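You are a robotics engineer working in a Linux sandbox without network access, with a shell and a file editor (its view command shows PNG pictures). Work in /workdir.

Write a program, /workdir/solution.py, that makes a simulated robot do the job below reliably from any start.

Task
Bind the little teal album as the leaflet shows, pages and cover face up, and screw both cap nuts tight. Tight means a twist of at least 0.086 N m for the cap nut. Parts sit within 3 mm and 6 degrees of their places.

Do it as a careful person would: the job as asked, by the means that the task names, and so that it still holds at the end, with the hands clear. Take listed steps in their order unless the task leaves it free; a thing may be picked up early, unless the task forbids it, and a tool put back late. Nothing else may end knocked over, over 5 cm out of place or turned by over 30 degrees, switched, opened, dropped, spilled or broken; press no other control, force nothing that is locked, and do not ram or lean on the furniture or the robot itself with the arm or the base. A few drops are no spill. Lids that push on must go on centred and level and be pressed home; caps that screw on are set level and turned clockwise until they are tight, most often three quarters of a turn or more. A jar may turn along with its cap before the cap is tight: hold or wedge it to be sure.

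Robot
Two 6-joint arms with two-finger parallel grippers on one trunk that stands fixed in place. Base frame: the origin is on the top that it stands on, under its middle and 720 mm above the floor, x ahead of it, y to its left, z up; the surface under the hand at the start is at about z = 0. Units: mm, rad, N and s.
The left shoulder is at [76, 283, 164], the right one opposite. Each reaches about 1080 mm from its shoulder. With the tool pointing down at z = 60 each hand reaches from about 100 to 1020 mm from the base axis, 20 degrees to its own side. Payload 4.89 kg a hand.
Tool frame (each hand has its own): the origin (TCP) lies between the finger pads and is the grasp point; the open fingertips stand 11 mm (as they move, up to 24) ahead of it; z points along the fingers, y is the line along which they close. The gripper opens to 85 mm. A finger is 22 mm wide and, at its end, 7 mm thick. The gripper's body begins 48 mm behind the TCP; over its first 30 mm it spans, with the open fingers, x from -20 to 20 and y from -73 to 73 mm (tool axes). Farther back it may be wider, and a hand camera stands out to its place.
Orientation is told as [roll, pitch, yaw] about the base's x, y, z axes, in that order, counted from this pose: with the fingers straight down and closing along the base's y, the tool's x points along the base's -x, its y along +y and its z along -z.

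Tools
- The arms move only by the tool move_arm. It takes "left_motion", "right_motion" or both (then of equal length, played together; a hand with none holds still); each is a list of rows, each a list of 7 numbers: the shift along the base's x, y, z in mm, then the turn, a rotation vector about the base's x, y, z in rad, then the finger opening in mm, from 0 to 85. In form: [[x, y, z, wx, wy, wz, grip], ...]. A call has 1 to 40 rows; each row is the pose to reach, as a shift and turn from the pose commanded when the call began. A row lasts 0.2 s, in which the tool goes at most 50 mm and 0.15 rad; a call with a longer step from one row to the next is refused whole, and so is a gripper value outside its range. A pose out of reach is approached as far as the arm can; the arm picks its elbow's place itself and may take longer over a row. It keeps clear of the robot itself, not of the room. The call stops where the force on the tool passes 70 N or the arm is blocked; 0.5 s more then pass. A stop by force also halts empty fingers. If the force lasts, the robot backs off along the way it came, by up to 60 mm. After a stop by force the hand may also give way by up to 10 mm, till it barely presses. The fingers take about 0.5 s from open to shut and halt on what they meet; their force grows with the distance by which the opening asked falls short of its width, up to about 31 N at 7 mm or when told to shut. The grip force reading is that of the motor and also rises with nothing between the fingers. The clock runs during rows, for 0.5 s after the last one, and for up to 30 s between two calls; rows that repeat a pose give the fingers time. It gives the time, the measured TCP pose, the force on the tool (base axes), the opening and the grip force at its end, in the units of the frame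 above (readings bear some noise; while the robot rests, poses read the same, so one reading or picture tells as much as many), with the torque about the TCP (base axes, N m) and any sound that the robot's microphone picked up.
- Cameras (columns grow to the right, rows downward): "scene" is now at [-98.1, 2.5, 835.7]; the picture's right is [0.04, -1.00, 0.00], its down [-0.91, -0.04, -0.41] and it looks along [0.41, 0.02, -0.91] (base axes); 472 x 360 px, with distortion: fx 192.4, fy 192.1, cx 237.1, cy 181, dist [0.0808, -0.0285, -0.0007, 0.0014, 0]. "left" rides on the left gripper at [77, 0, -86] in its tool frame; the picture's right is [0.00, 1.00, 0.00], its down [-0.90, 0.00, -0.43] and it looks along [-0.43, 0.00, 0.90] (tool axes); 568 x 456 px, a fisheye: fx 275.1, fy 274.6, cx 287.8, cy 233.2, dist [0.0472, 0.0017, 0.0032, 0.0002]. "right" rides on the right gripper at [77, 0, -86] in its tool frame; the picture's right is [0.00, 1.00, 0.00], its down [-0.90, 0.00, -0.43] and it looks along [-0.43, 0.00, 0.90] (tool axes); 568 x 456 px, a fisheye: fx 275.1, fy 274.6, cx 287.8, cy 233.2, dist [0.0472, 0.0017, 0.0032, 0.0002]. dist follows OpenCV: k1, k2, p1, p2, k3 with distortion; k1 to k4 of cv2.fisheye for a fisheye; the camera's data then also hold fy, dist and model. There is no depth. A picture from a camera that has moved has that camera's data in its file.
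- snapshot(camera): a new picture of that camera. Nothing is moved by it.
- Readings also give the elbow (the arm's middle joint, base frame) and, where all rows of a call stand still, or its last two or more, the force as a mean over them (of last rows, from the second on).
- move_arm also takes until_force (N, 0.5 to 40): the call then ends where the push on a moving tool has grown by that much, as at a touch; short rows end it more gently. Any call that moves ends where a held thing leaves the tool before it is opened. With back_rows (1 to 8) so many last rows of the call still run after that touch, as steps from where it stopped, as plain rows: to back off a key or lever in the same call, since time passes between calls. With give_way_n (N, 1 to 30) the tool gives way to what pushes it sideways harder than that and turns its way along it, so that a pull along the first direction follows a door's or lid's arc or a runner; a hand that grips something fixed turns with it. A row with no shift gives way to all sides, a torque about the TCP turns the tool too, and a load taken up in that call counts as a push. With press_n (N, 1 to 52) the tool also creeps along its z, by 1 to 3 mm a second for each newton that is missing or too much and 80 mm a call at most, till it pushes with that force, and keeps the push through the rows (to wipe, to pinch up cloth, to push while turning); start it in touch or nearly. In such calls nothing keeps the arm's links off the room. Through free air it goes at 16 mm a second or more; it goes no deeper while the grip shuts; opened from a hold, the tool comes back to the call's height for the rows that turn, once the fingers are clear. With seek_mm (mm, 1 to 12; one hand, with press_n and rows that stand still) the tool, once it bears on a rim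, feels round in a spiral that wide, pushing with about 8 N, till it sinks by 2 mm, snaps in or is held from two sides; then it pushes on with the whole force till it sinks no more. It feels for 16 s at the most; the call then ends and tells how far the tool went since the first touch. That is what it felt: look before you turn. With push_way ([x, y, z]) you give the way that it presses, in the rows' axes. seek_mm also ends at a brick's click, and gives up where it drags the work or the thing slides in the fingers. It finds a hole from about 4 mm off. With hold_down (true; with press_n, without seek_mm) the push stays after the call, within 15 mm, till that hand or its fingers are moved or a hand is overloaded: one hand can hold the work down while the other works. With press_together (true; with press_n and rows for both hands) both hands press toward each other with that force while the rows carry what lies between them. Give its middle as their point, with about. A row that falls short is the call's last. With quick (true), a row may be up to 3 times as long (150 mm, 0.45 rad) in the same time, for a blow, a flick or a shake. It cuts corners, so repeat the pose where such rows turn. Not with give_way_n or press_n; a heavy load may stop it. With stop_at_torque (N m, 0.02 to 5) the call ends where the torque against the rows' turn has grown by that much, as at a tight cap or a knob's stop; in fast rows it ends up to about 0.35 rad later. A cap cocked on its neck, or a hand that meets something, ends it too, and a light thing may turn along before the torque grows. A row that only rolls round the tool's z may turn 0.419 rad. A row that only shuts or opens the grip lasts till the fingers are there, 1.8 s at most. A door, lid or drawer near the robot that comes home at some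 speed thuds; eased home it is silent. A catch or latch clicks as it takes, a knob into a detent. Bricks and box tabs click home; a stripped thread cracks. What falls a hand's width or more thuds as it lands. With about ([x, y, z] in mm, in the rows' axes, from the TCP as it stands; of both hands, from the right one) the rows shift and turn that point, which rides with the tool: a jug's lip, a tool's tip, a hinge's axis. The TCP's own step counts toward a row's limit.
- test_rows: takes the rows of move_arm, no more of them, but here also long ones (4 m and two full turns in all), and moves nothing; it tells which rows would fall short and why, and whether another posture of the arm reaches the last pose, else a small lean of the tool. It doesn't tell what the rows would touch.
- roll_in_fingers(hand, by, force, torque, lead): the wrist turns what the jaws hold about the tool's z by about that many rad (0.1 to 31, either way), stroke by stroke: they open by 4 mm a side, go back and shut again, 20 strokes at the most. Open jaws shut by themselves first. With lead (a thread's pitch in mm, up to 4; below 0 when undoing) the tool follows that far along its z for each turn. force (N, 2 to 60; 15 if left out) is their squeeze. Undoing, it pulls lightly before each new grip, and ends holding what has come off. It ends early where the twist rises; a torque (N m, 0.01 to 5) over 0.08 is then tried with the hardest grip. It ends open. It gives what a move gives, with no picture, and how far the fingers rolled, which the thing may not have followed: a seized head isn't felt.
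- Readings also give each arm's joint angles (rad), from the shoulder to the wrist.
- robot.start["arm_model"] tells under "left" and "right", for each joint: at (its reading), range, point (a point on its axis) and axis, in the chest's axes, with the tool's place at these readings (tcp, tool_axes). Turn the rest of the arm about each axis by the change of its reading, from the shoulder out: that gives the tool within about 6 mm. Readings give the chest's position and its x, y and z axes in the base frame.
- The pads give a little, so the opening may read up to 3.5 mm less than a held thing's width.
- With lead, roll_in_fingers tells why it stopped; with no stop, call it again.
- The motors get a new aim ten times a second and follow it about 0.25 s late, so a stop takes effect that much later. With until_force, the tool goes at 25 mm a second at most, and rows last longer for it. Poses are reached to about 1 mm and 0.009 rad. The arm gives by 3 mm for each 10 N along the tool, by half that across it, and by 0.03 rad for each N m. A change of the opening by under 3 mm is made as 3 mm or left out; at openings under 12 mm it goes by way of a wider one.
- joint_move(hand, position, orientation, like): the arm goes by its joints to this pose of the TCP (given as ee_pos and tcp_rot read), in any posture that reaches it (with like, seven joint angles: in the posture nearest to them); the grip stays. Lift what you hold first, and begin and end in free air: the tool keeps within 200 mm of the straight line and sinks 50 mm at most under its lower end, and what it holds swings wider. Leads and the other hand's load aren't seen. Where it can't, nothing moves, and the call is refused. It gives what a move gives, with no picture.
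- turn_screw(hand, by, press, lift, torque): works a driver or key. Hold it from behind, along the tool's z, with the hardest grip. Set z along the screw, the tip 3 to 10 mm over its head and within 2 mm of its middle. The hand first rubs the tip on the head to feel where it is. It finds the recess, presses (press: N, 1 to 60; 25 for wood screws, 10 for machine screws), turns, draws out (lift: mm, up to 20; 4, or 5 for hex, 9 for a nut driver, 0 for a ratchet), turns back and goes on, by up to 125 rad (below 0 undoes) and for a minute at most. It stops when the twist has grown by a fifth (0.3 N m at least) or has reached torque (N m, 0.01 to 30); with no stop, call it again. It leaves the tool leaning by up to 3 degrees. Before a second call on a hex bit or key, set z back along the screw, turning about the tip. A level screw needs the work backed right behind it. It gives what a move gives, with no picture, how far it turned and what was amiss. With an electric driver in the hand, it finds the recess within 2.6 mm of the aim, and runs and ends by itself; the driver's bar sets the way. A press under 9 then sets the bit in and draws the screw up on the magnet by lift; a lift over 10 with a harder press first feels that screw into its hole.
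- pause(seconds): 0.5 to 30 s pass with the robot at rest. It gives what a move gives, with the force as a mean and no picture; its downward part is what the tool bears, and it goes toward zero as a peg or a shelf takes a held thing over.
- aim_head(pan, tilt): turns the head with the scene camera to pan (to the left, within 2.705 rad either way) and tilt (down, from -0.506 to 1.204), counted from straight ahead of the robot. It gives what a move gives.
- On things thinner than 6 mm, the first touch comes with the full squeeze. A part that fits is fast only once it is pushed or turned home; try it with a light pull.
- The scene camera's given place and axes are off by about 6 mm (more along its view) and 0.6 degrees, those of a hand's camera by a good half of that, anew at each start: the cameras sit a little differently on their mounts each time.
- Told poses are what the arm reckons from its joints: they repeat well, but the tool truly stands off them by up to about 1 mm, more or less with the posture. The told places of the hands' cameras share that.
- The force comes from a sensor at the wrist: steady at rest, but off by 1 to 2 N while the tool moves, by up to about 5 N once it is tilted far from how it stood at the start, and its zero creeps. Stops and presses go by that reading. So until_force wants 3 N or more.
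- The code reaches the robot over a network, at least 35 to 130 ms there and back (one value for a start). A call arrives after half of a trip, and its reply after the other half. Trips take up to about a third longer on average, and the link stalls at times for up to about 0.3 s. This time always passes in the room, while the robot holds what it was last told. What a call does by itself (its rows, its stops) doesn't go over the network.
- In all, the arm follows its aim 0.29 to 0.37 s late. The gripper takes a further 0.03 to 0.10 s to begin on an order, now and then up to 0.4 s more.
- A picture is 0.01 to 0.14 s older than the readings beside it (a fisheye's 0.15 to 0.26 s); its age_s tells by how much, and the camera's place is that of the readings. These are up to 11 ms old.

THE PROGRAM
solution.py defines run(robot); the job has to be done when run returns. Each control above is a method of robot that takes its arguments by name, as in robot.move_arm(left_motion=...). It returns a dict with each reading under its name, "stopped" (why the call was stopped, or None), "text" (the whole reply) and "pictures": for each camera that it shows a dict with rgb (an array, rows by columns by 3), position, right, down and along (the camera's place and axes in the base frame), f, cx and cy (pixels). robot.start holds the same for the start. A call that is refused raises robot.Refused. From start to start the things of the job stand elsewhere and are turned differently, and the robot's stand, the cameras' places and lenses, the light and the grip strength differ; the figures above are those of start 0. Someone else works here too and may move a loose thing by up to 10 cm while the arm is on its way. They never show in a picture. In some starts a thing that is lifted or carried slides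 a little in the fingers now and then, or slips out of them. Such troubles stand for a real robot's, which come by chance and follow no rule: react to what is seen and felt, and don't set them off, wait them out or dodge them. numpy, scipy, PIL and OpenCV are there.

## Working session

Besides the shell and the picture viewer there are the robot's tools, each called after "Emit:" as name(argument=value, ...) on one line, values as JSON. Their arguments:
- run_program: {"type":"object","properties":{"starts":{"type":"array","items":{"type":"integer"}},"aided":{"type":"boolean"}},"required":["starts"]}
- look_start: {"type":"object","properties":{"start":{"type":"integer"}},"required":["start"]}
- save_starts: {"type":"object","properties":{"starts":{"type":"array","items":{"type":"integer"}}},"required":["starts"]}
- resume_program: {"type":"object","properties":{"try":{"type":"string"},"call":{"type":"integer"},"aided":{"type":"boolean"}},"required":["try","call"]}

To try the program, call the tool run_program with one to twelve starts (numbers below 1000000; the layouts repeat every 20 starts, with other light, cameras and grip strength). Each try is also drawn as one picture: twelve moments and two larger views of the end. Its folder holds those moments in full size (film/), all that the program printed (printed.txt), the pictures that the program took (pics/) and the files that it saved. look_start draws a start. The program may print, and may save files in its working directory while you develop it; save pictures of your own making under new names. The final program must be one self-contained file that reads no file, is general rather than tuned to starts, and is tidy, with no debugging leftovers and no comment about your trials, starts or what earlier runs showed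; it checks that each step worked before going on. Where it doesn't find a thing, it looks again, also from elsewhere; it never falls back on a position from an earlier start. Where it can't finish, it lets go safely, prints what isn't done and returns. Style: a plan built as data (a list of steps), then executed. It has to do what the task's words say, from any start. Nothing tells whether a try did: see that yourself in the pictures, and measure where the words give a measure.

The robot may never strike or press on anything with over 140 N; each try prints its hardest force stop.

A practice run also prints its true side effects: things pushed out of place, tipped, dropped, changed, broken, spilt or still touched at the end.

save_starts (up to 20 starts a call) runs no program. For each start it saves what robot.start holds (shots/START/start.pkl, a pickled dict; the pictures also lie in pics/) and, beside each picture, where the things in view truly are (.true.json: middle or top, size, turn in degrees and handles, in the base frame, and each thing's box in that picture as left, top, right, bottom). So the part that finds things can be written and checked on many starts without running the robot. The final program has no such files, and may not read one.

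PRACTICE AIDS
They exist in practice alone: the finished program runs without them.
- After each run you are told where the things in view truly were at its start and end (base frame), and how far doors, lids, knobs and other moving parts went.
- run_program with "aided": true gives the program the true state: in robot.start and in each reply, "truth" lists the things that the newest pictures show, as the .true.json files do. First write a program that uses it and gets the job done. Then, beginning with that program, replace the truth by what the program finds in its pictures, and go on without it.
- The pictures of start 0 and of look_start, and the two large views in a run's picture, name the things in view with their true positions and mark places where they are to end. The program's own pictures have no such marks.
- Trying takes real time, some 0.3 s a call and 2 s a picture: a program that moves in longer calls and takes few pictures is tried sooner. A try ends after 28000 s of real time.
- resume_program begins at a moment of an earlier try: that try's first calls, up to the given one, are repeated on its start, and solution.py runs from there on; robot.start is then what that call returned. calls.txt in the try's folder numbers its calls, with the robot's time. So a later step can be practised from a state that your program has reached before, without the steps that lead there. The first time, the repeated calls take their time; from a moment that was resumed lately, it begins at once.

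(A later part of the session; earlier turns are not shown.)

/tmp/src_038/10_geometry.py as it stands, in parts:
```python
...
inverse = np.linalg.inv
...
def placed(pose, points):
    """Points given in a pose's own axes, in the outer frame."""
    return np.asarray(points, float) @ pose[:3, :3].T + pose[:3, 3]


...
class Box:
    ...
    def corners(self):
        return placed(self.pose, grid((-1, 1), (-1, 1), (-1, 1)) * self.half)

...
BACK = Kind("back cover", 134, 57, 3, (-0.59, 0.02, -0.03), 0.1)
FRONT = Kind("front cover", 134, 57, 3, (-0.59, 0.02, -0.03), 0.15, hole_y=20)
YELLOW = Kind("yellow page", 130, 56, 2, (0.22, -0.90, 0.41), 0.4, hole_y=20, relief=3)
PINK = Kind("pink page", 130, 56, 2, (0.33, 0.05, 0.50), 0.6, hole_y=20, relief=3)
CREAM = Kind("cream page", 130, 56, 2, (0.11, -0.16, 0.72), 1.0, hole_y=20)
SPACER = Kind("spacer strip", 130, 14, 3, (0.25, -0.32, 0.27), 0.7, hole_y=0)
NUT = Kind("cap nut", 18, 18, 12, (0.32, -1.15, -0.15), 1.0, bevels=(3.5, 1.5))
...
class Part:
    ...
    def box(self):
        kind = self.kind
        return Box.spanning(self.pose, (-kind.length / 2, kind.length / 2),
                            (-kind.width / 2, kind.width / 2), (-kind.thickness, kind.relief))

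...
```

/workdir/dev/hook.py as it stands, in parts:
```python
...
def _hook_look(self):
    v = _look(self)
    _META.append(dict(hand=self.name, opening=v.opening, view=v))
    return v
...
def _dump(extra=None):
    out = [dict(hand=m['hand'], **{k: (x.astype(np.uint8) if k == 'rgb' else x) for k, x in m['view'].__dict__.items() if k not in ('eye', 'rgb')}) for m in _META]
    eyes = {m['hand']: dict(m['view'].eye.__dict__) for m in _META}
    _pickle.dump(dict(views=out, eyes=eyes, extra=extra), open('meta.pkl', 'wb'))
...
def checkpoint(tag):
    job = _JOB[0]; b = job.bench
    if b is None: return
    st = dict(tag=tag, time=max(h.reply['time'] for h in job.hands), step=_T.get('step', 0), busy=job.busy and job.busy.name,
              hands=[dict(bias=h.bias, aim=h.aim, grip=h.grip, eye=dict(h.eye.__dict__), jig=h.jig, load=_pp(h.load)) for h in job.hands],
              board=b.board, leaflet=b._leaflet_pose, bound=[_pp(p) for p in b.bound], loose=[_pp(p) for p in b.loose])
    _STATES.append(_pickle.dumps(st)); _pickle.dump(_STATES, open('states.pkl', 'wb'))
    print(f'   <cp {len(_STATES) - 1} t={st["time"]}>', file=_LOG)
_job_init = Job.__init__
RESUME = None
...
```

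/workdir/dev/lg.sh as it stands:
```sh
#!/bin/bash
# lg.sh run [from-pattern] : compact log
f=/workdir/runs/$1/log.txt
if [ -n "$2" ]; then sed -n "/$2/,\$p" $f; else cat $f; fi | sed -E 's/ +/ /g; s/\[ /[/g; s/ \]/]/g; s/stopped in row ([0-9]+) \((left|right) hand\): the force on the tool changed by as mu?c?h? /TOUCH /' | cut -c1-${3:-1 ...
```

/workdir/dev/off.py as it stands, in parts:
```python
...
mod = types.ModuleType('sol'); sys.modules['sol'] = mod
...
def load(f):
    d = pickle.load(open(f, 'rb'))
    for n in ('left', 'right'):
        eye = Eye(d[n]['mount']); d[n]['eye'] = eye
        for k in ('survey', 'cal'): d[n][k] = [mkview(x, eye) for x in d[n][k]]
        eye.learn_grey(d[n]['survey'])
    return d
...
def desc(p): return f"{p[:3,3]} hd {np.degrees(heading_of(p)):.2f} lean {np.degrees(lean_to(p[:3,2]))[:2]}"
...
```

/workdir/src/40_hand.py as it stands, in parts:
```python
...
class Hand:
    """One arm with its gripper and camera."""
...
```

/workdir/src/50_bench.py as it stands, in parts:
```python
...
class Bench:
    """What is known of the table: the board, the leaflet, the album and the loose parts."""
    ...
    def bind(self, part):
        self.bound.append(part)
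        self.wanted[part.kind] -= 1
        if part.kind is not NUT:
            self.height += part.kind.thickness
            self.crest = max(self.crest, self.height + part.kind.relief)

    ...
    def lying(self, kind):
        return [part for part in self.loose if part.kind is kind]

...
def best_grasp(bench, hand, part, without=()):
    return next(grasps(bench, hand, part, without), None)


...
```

```bash
cd /workdir; python3 dev/pv.py 039_start72 1.6 4 123 124 125 126 184,100,400,340; cp m.png a.png; python3 dev/pv.py 039_start74 1.6 4 127 128 133 134 184,100,400,340; cp m.png b.png;  python3 dev/pv.py 039_start77 0.61 4 128 130 133 141; cp m.png c.png; python3 dev/pv.py 039_start79 0.61 4 61 65 67 68; python3 -c "
import cv2,numpy as np
I=[cv2.imread(f) for f in ('a.png','b.png','c.png','m.png')]; W=min(i.shape[1] for i in I)
cv2.imwrite('m.png',np.vstack([i[:,:W] for i in I]))"
```

```text
(no output)
```

View /workdir/m.png

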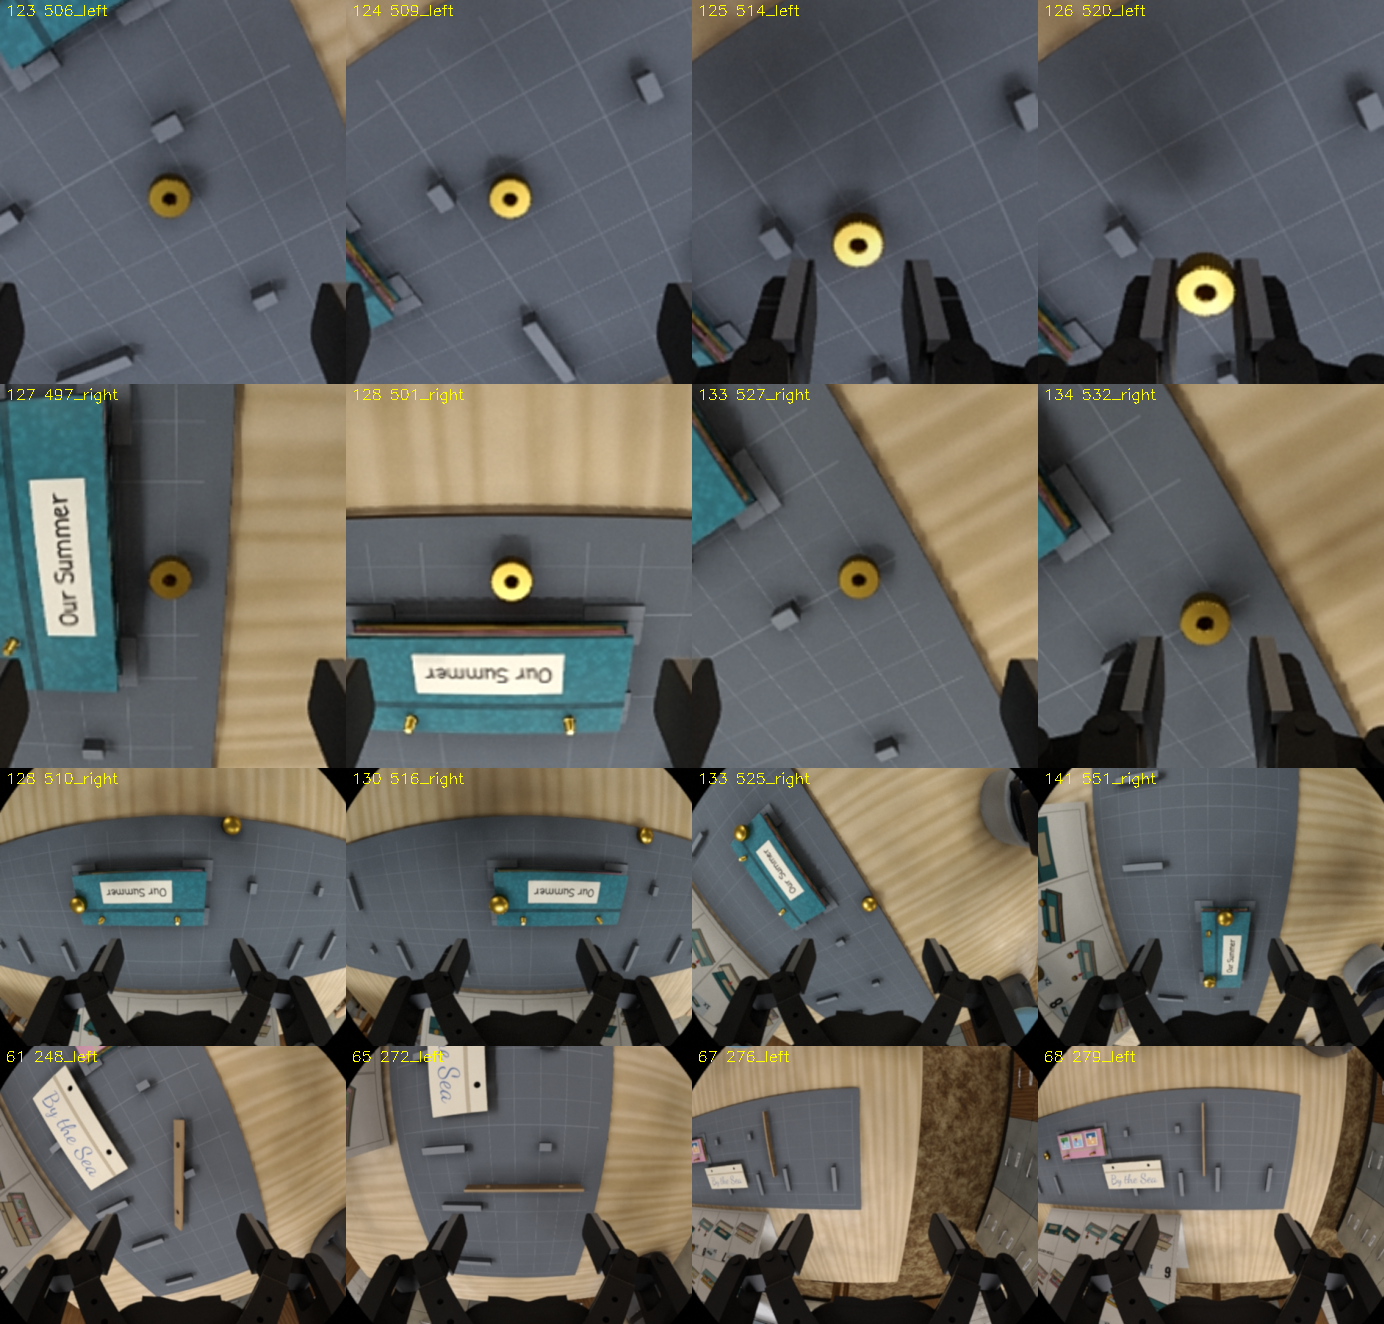

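```bash
cd /workdir; ls -la runs/039_start79 | head -20; tail -8 runs/039_start79/calls.txt; tail -3 runs/039_start79/log.txt; cat runs/039_start79/printed.txt; grep -n "<cp" runs/039_start79/log.txt | tail -5; awk 'NR>1{d=$2-p; if(d>8) print NR, p, d, $3} {p=$2}' runs/039_start79/calls.txt | tail -22 | tr '\n' ';'; free -g; df -h /workdir | tail -1; du -sh runs
```

```text
total 1724
drwxr-xr-x   4 agent agent    4096 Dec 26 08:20 .
drwxr-xr-x 144 agent agent    4096 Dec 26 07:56 ..
-rw-r--r--   1 agent agent    9450 Jan  1  1970 calls.txt
drwxr-xr-x   2 agent agent    4096 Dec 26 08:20 film
-rw-r--r--   1 agent agent 1569719 Jan  1  1970 film.png
-rw-r--r--   1 agent agent   11328 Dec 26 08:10 log.txt
drwxr-xr-x   2 agent agent   12288 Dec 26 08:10 pics
-rw-r--r--   1 agent agent       0 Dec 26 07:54 printed.txt
-rw-r--r--   1 agent agent   90614 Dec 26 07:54 solution.py
-rw-r--r--   1 agent agent   47098 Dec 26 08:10 states.pkl
445 666.4 s move_arm
446 666.5 s snapshot
447 666.6 s test_rows
448 669.0 s move_arm
449 669.1 s snapshot
450 669.2 s test_rows
451 671.6 s move_arm
452 671.7 s snapshot
[128] MISHAP no spacer strip is to be seen
   <cp 12 t=644.5>
[129] board watch ['left'] [-0.   -0.68  0.  ] hd -0.05 lean [0. 0.] 1.0 1.0 [ 1.  1.  1. nan]
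117:   <cp 8 t=339.9>
124:   <cp 9 t=358.9>
129:   <cp 10 t=452.6>
132:   <cp 11 t=549.0>
135:   <cp 12 t=644.5>
43 74.4 13.1 s;               total        used        free      shared  buff/cache   available
Mem:               3           0           3           0           0           3
Swap:              0           0           0
/dev/vda        252G  5.4G   76G   7% /
4.0G	runs
```

```bash
cd /workdir; python3 - <<'EOF'
s=open('/workdir/dev/hook.py').read()
s=s.replace("_META.append(dict(hand=self.name, opening=v.opening, view=v))","_META.append(dict(hand=self.name, eye=v.eye, **{k: x for k, x in v.__dict__.items() if k not in ('eye', 'rgb')}))")
s=s.replace("""    out = [dict(hand=m['hand'], **{k: (x.astype(np.uint8) if k == 'rgb' else x) for k, x in m['view'].__dict__.items() if k not in ('eye', 'rgb')}) for m in _META]
    eyes = {m['hand']: dict(m['view'].eye.__dict__) for m in _META}""","""    out = [{k: x for k, x in m.items() if k != 'eye'} for m in _META]
    eyes = {m['hand']: dict(m['eye'].__dict__) for m in _META}""")
s=s.replace("    print(f'   <cp {len(_STATES) - 1}","    _dump()\n    print(f'   <cp {len(_STATES) - 1}")
open('/workdir/dev/hook.py','w').write(s)
EOF
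cat dev/off.py; cat build.sh; for r in runs/0[0-2]*; do rm -rf $r/film; done; du -sh runs
```

```text
"""offline helpers"""
import pickle, glob, sys, time, types
import numpy as np, cv2
src = ''.join(open(f).read() for f in sorted(glob.glob('/workdir/src/*.py')))
mod = types.ModuleType('sol'); sys.modules['sol'] = mod
exec(compile(src, 'sol', 'exec'), mod.__dict__)
globals().update({k: v for k, v in mod.__dict__.items() if not k.startswith('__')})
np.set_printoptions(precision=2, suppress=True, linewidth=200)
def mkview(d, eye):
    v = View.__new__(View); v.__dict__.update(d); v.rgb = v.rgb.astype(np.float32); v.eye = eye
    return v
def load(f):
    d = pickle.load(open(f, 'rb'))
    for n in ('left', 'right'):
        eye = Eye(d[n]['mount']); d[n]['eye'] = eye
        for k in ('survey', 'cal'): d[n][k] = [mkview(x, eye) for x in d[n][k]]
        eye.learn_grey(d[n]['survey'])
    return d
def draw(view, parts=(), scale=1, hide=False, crop=None, screens=()):
    im = np.clip(view.rgb, 0, 255).astype(np.uint8)[..., ::-1].copy()
    im = cv2.resize(im, None, fx=scale, fy=scale, interpolation=cv2.INTER_CUBIC)
    allp = []
    for kind, pose in parts:
        p = outline(kind, pose, view)[0]; s = view.sees(p, screens)
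        for q, ok in zip((view.project(p) + 0.5) * scale - 0.5, s):
            if abs(q).max() < 1e4: cv2.circle(im, tuple(int(x * 16) for x in q), 12, (0, 0, 255) if ok else (255, 0, 0), -1, cv2.LINE_AA, 4); allp.append(q)
    if hide:
        for b in view.gripper():
            c = placed(b.pose, grid((-1, 1), (-1, 1), (-1, 1)) * b.half)
            for i in range(8):
                for j in range(i):
                    if bin(i ^ j).count('1') == 1:
                        q = view.project(np.linspace(c[i], c[j], 12)) * scale
                        cv2.polylines(im, [q.astype(np.int32)], False, (0, 255, 0), 1)
    if crop and allp:
        c = np.median(allp, 0).astype(int); w, h = crop
        x0 = int(np.clip(c[0] - w // 2, 0, im.shape[1] - w)); y0 = int(np.clip(c[1] - h // 2, 0, im.shape[0] - h))
        im = im[y0:y0 + h, x0:x0 + w]
    return im[::-1, ::-1] if False else im
def sheet(ims, cols, out):
    H = max(i.shape[0] for i in ims); W = max(i.shape[1] for i in ims)
    M = np.zeros(((len(ims) + cols - 1) // cols * H, cols * W, 3), np.uint8)
    for k, i in enumerate(ims): M[k // cols * H:k // cols * H + i.shape[0], k % cols * W:k % cols * W + i.shape[1]] = i
    cv2.imwrite(out, M)
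def desc(p): return f"{p[:3,3]} hd {np.degrees(heading_of(p)):.2f} lean {np.degrees(lean_to(p[:3,2]))[:2]}"
def load_run(folder):
    d = pickle.load(open(folder + '/meta.pkl', 'rb'))
    eyes = {}
    for n, e in d['eyes'].items():
        eyes[n] = Eye(e['mount']); eyes[n].__dict__.update(e)
    files = sorted((f for f in glob.glob(folder + '/pics/*.png') if not f.split('/')[-1].startswith('000_') and 'scene' not in f), key=lambda f: int(f.split('/')[-1].split('_')[0]))
    V = []; files = files[len(files) - len(d['views']):]
    for x, f in zip(d['views'], files):
        x = dict(x); x['rgb'] = cv2.imread(f)[..., ::-1]; x.pop('grey', None)
        v = mkview(x, eyes[x['hand']]); v.file = f; V.append(v)
    return V, d['extra']
NAMES={BACK:'back cover',FRONT:'front cover',YELLOW:'yellow album page',PINK:'pink album page',CREAM:'cream album page',SPACER:'spacer strip',NUT:'cap nut'}
#!/bin/bash
# build.sh dev | final
cd /workdir
if [ "$1" = final ]; then cat src/*.py | grep -v '#DEV$' > solution.py; else cat src/*.py dev/hook.py > solution.py; fi
python3 -c "import ast;ast.parse(open('solution.py').read())" && wc -l solution.py
3.7G	runs
```

```bash
cd /workdir; cat > dev/st.py <<'EOF'
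from off import *
mod.note=lambda *a:None; mod.desc=desc
KINDS={k.name:k for k in (BACK,FRONT,YELLOW,PINK,CREAM,SPACER,NUT)}
def mkhand(n):
    h=Hand.__new__(Hand); h.name=n; h.side=1 if n=='left' else -1; h.base=np.array([60,420*h.side]); h.grip=85.; h.shoulder_height=163.9; h.load=None
    return h
def state(run,cp):
    st=pickle.loads(pickle.load(open(f'/workdir/runs/{run}/states.pkl','rb'))[cp])
    up=lambda t: Part(KINDS[t[0]],*t[1:])
    B=Bench(st['board'],st['leaflet'],[YELLOW,SPACER,PINK,SPACER,CREAM,FRONT,NUT,NUT])
    for t in st['bound']: B.bind(up(t))
    B.loose=[up(t) for t in st['loose']]
    return B,[mkhand('left'),mkhand('right')],st
EOF
cd dev; cat > t20.py <<'EOF'
from st import *
B,H,st=state('039_start78',-3)
p=B.lying(PINK)[0]; print(desc(p.pose)); print(placed(inverse(B.jig),p.box().corners()))
print([ (q.kind.name,desc(q.pose)) for q in B.loose])
for h in H: 
    g=best_grasp(B,h,p); print(h.name,g and (desc(g.tool),g.cost))
print('no obstacles')
ob=B.obstacles
for name,f in (('none',lambda w=():[]),('no posts',lambda w=():[b for b in ob(w) if b.half[0]!=2.5])):
    B.obstacles=f; g=best_grasp(B,H[0],p); print(name,g and (desc(g.tool),g.cost))
EOF
python3 t20.py; cd ..; dev/lg.sh 039_start78 "" 170 | sed -n '/^.53/,/^.68/p' | grep -v -E "board watch|<cp"
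```

```text
[335.23 -26.85  25.58] hd -105.91 lean [10.68 37.45]
[[-105.95   31.18   32.82]
 [-105.09   34.2    36.71]
 [ -94.03   73.07   -2.37]
 [ -93.18   76.1     1.52]
 [  19.1    -4.38   32.82]
 [  19.96   -1.35   36.71]
 [  31.01   37.52   -2.38]
 [  31.87   40.55    1.51]]
[('spacer strip', '[ 331.96 -359.24   19.51] hd -36.50 lean [-0.24 10.48]'), ('cream page', '[421.69  77.12  15.88] hd -94.16 lean [-6.49  1.05]'), ('front cover', '[ 289.64 -394.78   19.01] hd -87.95 lean [ 0.2  -0.39]'), ('cap nut', '[ 244.68 -241.17   18.7 ] hd 0.00 lean [-0. -0.]'), ('pink page', '[335.23 -26.85  25.58] hd -105.91 lean [10.68 37.45]'), ('cap nut', '[341.15 150.04  18.44] hd 0.00 lean [-0.  0.]')]
left None
right None
no obstacles
none ('[334.53 -27.04  27.11] hd 74.09 lean [-164.29   46.83]', np.float64(3.8146411323475693))
no posts None
[53] gone cap nut [324.06 62.53 17.73] hd 0.00 lean [0. -0.] 0.0
[53] found pink page [338.74 -17.1 13.62] hd -106.34 lean [6.8 34.5] 0.65
[53] found cap nut [341.15 150.04 18.44] hd 0.00 lean [-0. 0.] 0.86
[54] shifted pink page [338.74 -17.1 13.62] hd -106.34 lean [6.8 34.5] to [334.13 -28.89 9.28] hd -105.72 lean [10. 29.3] 0.65
[54] inspect pink page [334.05 -29.03 8.53] hd -105.71 lean [9.8 28.9] 0.67
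[54] MISHAP there was no room to grasp the pink page
[56] shifted pink page [334.05 -29.03 8.53] hd -105.71 lean [9.8 28.9] to [335.06 -27.02 25.43] hd -105.86 lean [10.6 37.4] 0.99
[56] inspect pink page [335.06 -26.98 25.63] hd -105.86 lean [10.7 37.4] 0.99
[56] MISHAP there was no room to grasp the pink page
[58] inspect pink page [335.3 -26.89 25.3] hd -105.91 lean [10.6 37.4] 0.99
[58] MISHAP there was no room to grasp the pink page
[60] inspect pink page [335.29 -26.9 25.42] hd -105.94 lean [10.6 37.4] 0.99
[60] MISHAP there was no room to grasp the pink page
[62] inspect pink page [335.16 -27.06 25.64] hd -105.90 lean [10.6 37.5] 0.99
[62] MISHAP there was no room to grasp the pink page
[64] inspect pink page [335.46 -26.93 25.83] hd -105.88 lean [10.8 37.6] 0.99
[64] MISHAP there was no room to grasp the pink page
[66] inspect pink page [335.47 -26.91 25.93] hd -105.88 lean [10.8 37.6] 0.99
[66] grasp [345.06 9.09 29.57] hd 74.12 lean [-26.3 7.5] open 64.0 grounded False cost 5.62
[67] last look [335.54 -27.6 24.71] hd -105.95 lean [10.6 37.6] 0.0
[67] MISHAP the pink page has moved
```

```bash
cd /workdir; grep -h PUSHED runs/03*/log.txt | cut -c1-140 | head -5; grep -h -E "DROP|\] found|on posts\?" runs/039_start7[2-7]/log.txt runs/039_start80/log.txt | awk '/DROP/{getline n; while (n ~ /on posts/) {m=n; if ((getline n)<=0) break}; print $0, "->", n}' | sed -E 's/ +/ /g' | cut -c1-200 | sed -E 's/lean \[[^]]*\] ->/->/' | head -60; grep -h "\] posts" runs/039*/log.txt | head -30
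```

```text
[24] PUSHED [ 315.8  -267.34   29.4 ] hd -179.60 lean [-1.  -0.7] [7.8, -15.9, 29.8]
[28] PUSHED [255.03 194.77  29.6 ] hd 162.41 lean [ 0.6 -0.3] [3.9, 9.8, 31.8]
[24] PUSHED [ 380.04 -485.31   26.4 ] hd 180.00 lean [-0.6 -0. ] [-1.8, -10.1, 2.1]
[24] PUSHED [ 378.75 -484.68   26.6 ] hd 179.89 lean [-0.4  0. ] [-1.0, -9.2, 2.5]
[30] PUSHED [ 379.21 -483.36   26.5 ] hd 180.00 lean [-0.6 -0.1] [0.4, -9.0, -1.2]
[21] DROP yellow page [106.99 82.78 58.31] hd 3.31 -> [23] found yellow page [ 383.83 -171.09 15.96] hd -86.81 lean [-6.9 -0.9] 0.99
[36] DROP spacer strip [13.23 11.56 57.5 ] hd -153.05 -> [39] found spacer strip [323.45 -69.06 14.82] hd 120.97 lean [0.7 5.6] 0.98
[51] DROP pink page [-214.02 48.7 64.77] hd -40.67 -> [53] found pink page [347.35 150.33 15.9 ] hd -131.28 lean [-10.7 -12.6] 1.0
[69] DROP spacer strip [22.67 1.96 57.5 ] hd 166.46 -> [72] found spacer strip [316.69 -90.54 20.52] hd -120.76 lean [-0.9 4.9] 0.98
[86] DROP cream page [-112.1 81.53 62.79] hd -16.56 -> [88] found cream page [381.62 47.06 17.1 ] hd -106.92 lean [8.2 0.1] 1.0
[101] DROP front cover [216.27 28.27 61.65] hd -6.82 -> [103] found front cover [ 327.43 -281.14 13.4 ] hd -96.90 lean [-4.6 0.9] 0.96
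[120] DROP cap nut [-124.4 -5.55 49.21] hd 83.29 -> [122] found cap nut [305.21 82.91 18.07] hd -0.00 lean [ 0. -0.] 0.98
[21] DROP yellow page [130.67 74.39 44.56] hd -71.68 -> [23] found yellow page [ 374.1 -194.71 17.39] hd -161.64 lean [11. -0.9] 1.0
[35] DROP spacer strip [-31.08 25.01 58.89] hd 14.86 -> [38] found spacer strip [346.34 -26.31 11.77] hd -76.88 lean [0.8 4.1] 0.99
[54] DROP pink page [-165.94 -94.53 59.82] hd 112.94 -> [56] found pink page [204.89 102.48 6.17] hd 22.07 lean [ 1.9 -4.8] 1.0
[68] DROP spacer strip [-11.28 27.56 57.59] hd 3.83 -> [71] found spacer strip [337.83 -52.83 11.49] hd 91.10 lean [-0.2 16.3] 1.0
[21] DROP yellow page [ 40.17 -29.02 56.5 ] hd 11.43 -> [24] found yellow page [ 271.49 -104.32 11.03] hd -78.57 lean [ 0.8 -1. ] 0.99
[36] DROP spacer strip [-75.3 42.95 58.64] hd -168.75 -> [39] found spacer strip [347.39 12.02 14.07] hd -75.96 lean [-0.4 -4.1] 0.97
[55] DROP pink page [-31.07 6.23 56.46] hd 7.86 -> [58] found spacer strip [333.59 77.22 9.46] hd -78.14 lean [-0.2 0.4] 1.0
[70] DROP spacer strip [-41.13 41.82 56.92] hd 27.78 -> [73] found spacer strip [345.89 -20.95 14.9 ] hd -66.71 lean [ 3.2 -6.1] 0.94
[85] DROP cream page [-77.72 58.12 60.58] hd 136.14 -> [88] found cream page [358.41 14.77 27.93] hd 46.57 lean [-6.9 6.3] 0.99
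[105] DROP front cover [39.27 -1.14 60.92] hd 0.22 -> [108] found front cover [ 297.41 -104.71 30.21] hd -89.56 lean [ -0.8 -14.2] 0.98
[120] DROP cap nut [-11.66 -32.54 54.91] hd 132.79 -> [126] found cap nut [246.99 -52.19 17.76] hd 0.00 lean [0. 0.] 1.0
[21] DROP yellow page [ 17.52 -10.84 60.63] hd -7.38 -> [24] found yellow page [284.01 -34.48 11.35] hd -89.32 lean [-0.8 -1.2] 1.0
[37] DROP spacer strip [-83.72 -6.9 58.56] hd 54.42 -> [40] found spacer strip [293.64 69.03 12.44] hd -35.91 lean [-7.1 0.6] 0.98
[58] DROP pink page [-130.99 31.69 61.67] hd -42.78 -> [60] found pink page [334.31 117.19 16.17] hd -132.34 lean [4.5 4.3] 0.98
[72] DROP spacer strip [-31.19 17.23 61.75] hd -176.37 -> [75] found spacer strip [304.83 17.29 21.62] hd 94.81 lean [1.5 6.4] 0.97
[87] DROP cream page [-84.95 28.64 60.68] hd 30.22 -> [90] found cream page [331.47 71.36 17.02] hd -59.96 lean [-9.5 15.8] 1.0
[110] DROP front cover [90.86 38.78 58.95] hd 24.35 -> [113] found front cover [ 337.63 -105.25 25.58] hd -65.38 lean [13.2 -3. ] 0.98
[125] DROP cap nut [ 17.69 -24.44 60.18] hd 124.25 -> [131] found cap nut [280.56 -27.71 16.99] hd 0.00 lean [0. 0.] 0.98
[158] DROP cap nut [40. 20. 62.] hd 43.07 -> [16] found yellow page [ 346.82 -205.38 15.16] hd 91.16 lean [-5.9 0.5] 0.99
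[21] DROP yellow page [-21.34 -5.41 59.01] hd -11.39 -> [24] found yellow page [240.28 10.59 23.06] hd -100.93 lean [ -3.2 -26.4] 0.83
[59] DROP spacer strip [-4.83 4.53 57.39] hd 171.95 -> [62] found spacer strip [259.12 -10.25 12.83] hd 87.71 lean [ 2. 11.3] 0.97
[74] DROP pink page [-52.09 13.26 59.7 ] hd -19.83 -> [77] found pink page [263.09 38.76 28.52] hd -115.46 lean [-17.4 -23.8] 0.93
[89] DROP spacer strip [-55.66 62.67 57.48] hd -1.17 -> [92] found spacer strip [299.73 38.86 10.51] hd 101.27 lean [0.3 0.3] 1.0
[107] DROP cream page [-33.02 9.26 59.01] hd -26.23 -> [110] found cream page [259.81 16.82 32.26] hd -115.42 lean [ -0.8 -17.9] 0.99
[123] DROP front cover [118.29 8.85 61.33] hd -4.25 -> [126] found front cover [ 258.52 -132.52 17.59] hd -93.97 lean [ 7.1 -1.3] 0.99
[140] DROP cap nut [272.53 47.03 50.71] hd 106.08 -> [142] found cap nut [ 297.47 -286.48 15.92] hd 0.00 lean [-0. -0.] 1.0
[156] DROP cap nut [144.72 46.24 57.37] hd 119.33 -> [158] found cap nut [ 295.65 -158.5 15.96] hd -0.00 lean [ 0. -0.] 1.0
[21] DROP yellow page [82.69 29.1 59.62] hd 29.02 -> [24] found yellow page [ 324.71 -147.55 16.36] hd -56.98 lean [-0.2 -4.2] 0.97
[36] DROP spacer strip [31.22 20.33 58.21] hd 162.61 -> [39] found spacer strip [298.15 -89.98 19.61] hd -116.75 lean [-2. -0.9] 0.91
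[51] DROP pink page [-90.26 39.09 62.53] hd 33.77 -> [54] found pink page [340.41 25.36 14.69] hd -56.86 lean [0.2 6. ] 0.97
[67] DROP spacer strip [-89.33 44.88 57.05] hd 31.93 -> [70] found spacer strip [337.87 17.99 17.17] hd 122.86 lean [2.9 7.2] 0.82
[86] DROP cream page [-173.95 36.62 40.89] hd 154.32 -> [88] found cream page [335.4 108.31 18.23] hd 64.40 lean [-0.8 0.3] 0.95
[101] DROP front cover [35.16 7.06 60.82] hd -9.00 -> [104] found front cover [ 305.68 -100.06 30.47] hd -98.58 lean [ -3.8 -16.9] 0.97
[125] DROP cap nut [61.81 1.99 53.49] hd 108.45 -> [131] found cap nut [ 307.05 -124.56 18.88] hd -0.00 lean [-0. -0.] 0.98
[21] DROP yellow page [54.69 55.94 61.79] hd 2.67 -> [24] found yellow page [308.13 -67.75 14.23] hd -87.11 lean [-2.2 1.2] 0.99
[36] DROP spacer strip [69.86 14.73 58.02] hd -22.73 -> [39] found spacer strip [266.84 -97.72 11.47] hd -161.13 lean [ 2.3 -0.2] 1.0
[51] DROP pink page [-55.14 3.84 60.97] hd -4.92 -> [54] found pink page [253.34 39.63 28.67] hd -97.02 lean [ -1.4 -25.2] 0.98
[67] DROP spacer strip [11.82 21.29 57.57] hd -61.25 -> [70] found spacer strip [276.41 -32.54 19.73] hd -145.82 lean [-1.5 6.3] 0.97
[85] DROP cream page [ 0. 0. 60.37] hd -0.00 -> [94] DROP front cover [-38.75 -5.7 62.33] hd -3.62 lean [ 0. -0.]
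[110] DROP cap nut [116.48 0.81 50.14] hd 97.77 -> [112] found cap nut [ 251.57 -131.42 16.13] hd -0.00 lean [-0. -0.] 1.0
[125] DROP cap nut [95.26 31.16 58.05] hd 109.43 -> [129] found cap nut [ 281.74 -109.73 16.42] hd -0.00 lean [-0. -0.] 1.0
[18] posts right [ 0.15  0.65 -0.  ] [ 0.09 -0.5  -0.  ] [0.71, 0.79]
[23] posts right [ 0.07  0.66 -0.  ] [ 0.2  -0.48 -0.  ] [0.77, 0.7]
[28] posts right [ 0.08  0.59 -0.  ] [ 0.38 -0.16 -0.  ] [0.79, 0.73]
[18] posts right [ 0.14  0.81 -0.  ] [ 0.19 -0.19 -0.  ] [0.79, 0.6]
[98] posts right [ 0.19  0.45 -0.  ] [-0.25 -0.55 -0.  ] [0.56, 0.57]
[18] posts right [ 0.06  0.82 -0.  ] [ 0.18 -0.63  0.  ] [0.8, 0.76]
[18] posts right [-0.06  0.54 -0.  ] [ 0.18 -0.45 -0.  ] [0.79, 0.76]
[102] posts right [-0.1   1.11 -0.  ] [ 0.04 -0.66 -0.  ] [0.69, 0.6]
[18] posts right [ 0.11  0.29 -0.  ] [ 0.03 -0.4  -0.  ] [0.95, 0.94]
[107] posts right [-0.34  0.54 -0.  ] [-0.18 -1.14  0.  ] [0.65, 0.7]
[18] posts right [ 0.19  0.19 -0.  ] [ 0.18 -0.29 -0.  ] [0.81, 0.95]
[120] posts right [ 0.03  0.53 -0.  ] [ 0.09 -0.9   0.  ] [0.73, 0.54]
[18] posts right [ 0.01  0.51 -0.  ] [ 0.13 -0.64 -0.  ] [0.76, 0.76]
[98] posts right [-0.27  0.84 -0.  ] [ 0.16 -1.39  0.  ] [0.58, 0.56]
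[18] posts right [ 0.2   1.04 -0.  ] [ 0.19 -0.39 -0.  ] [0.74, 0.71]
[18] posts right [ 0.12  0.63 -0.  ] [-0.21 -0.17 -0.  ] [0.79, 0.73]
[18] posts right [-0.11  0.81  0.  ] [ 0.04 -0.42 -0.  ] [0.73, 0.8]
[91] posts right [-0.12  0.91 -0.  ] [-0.03 -1.24  0.  ] [0.71, 0.61]
```

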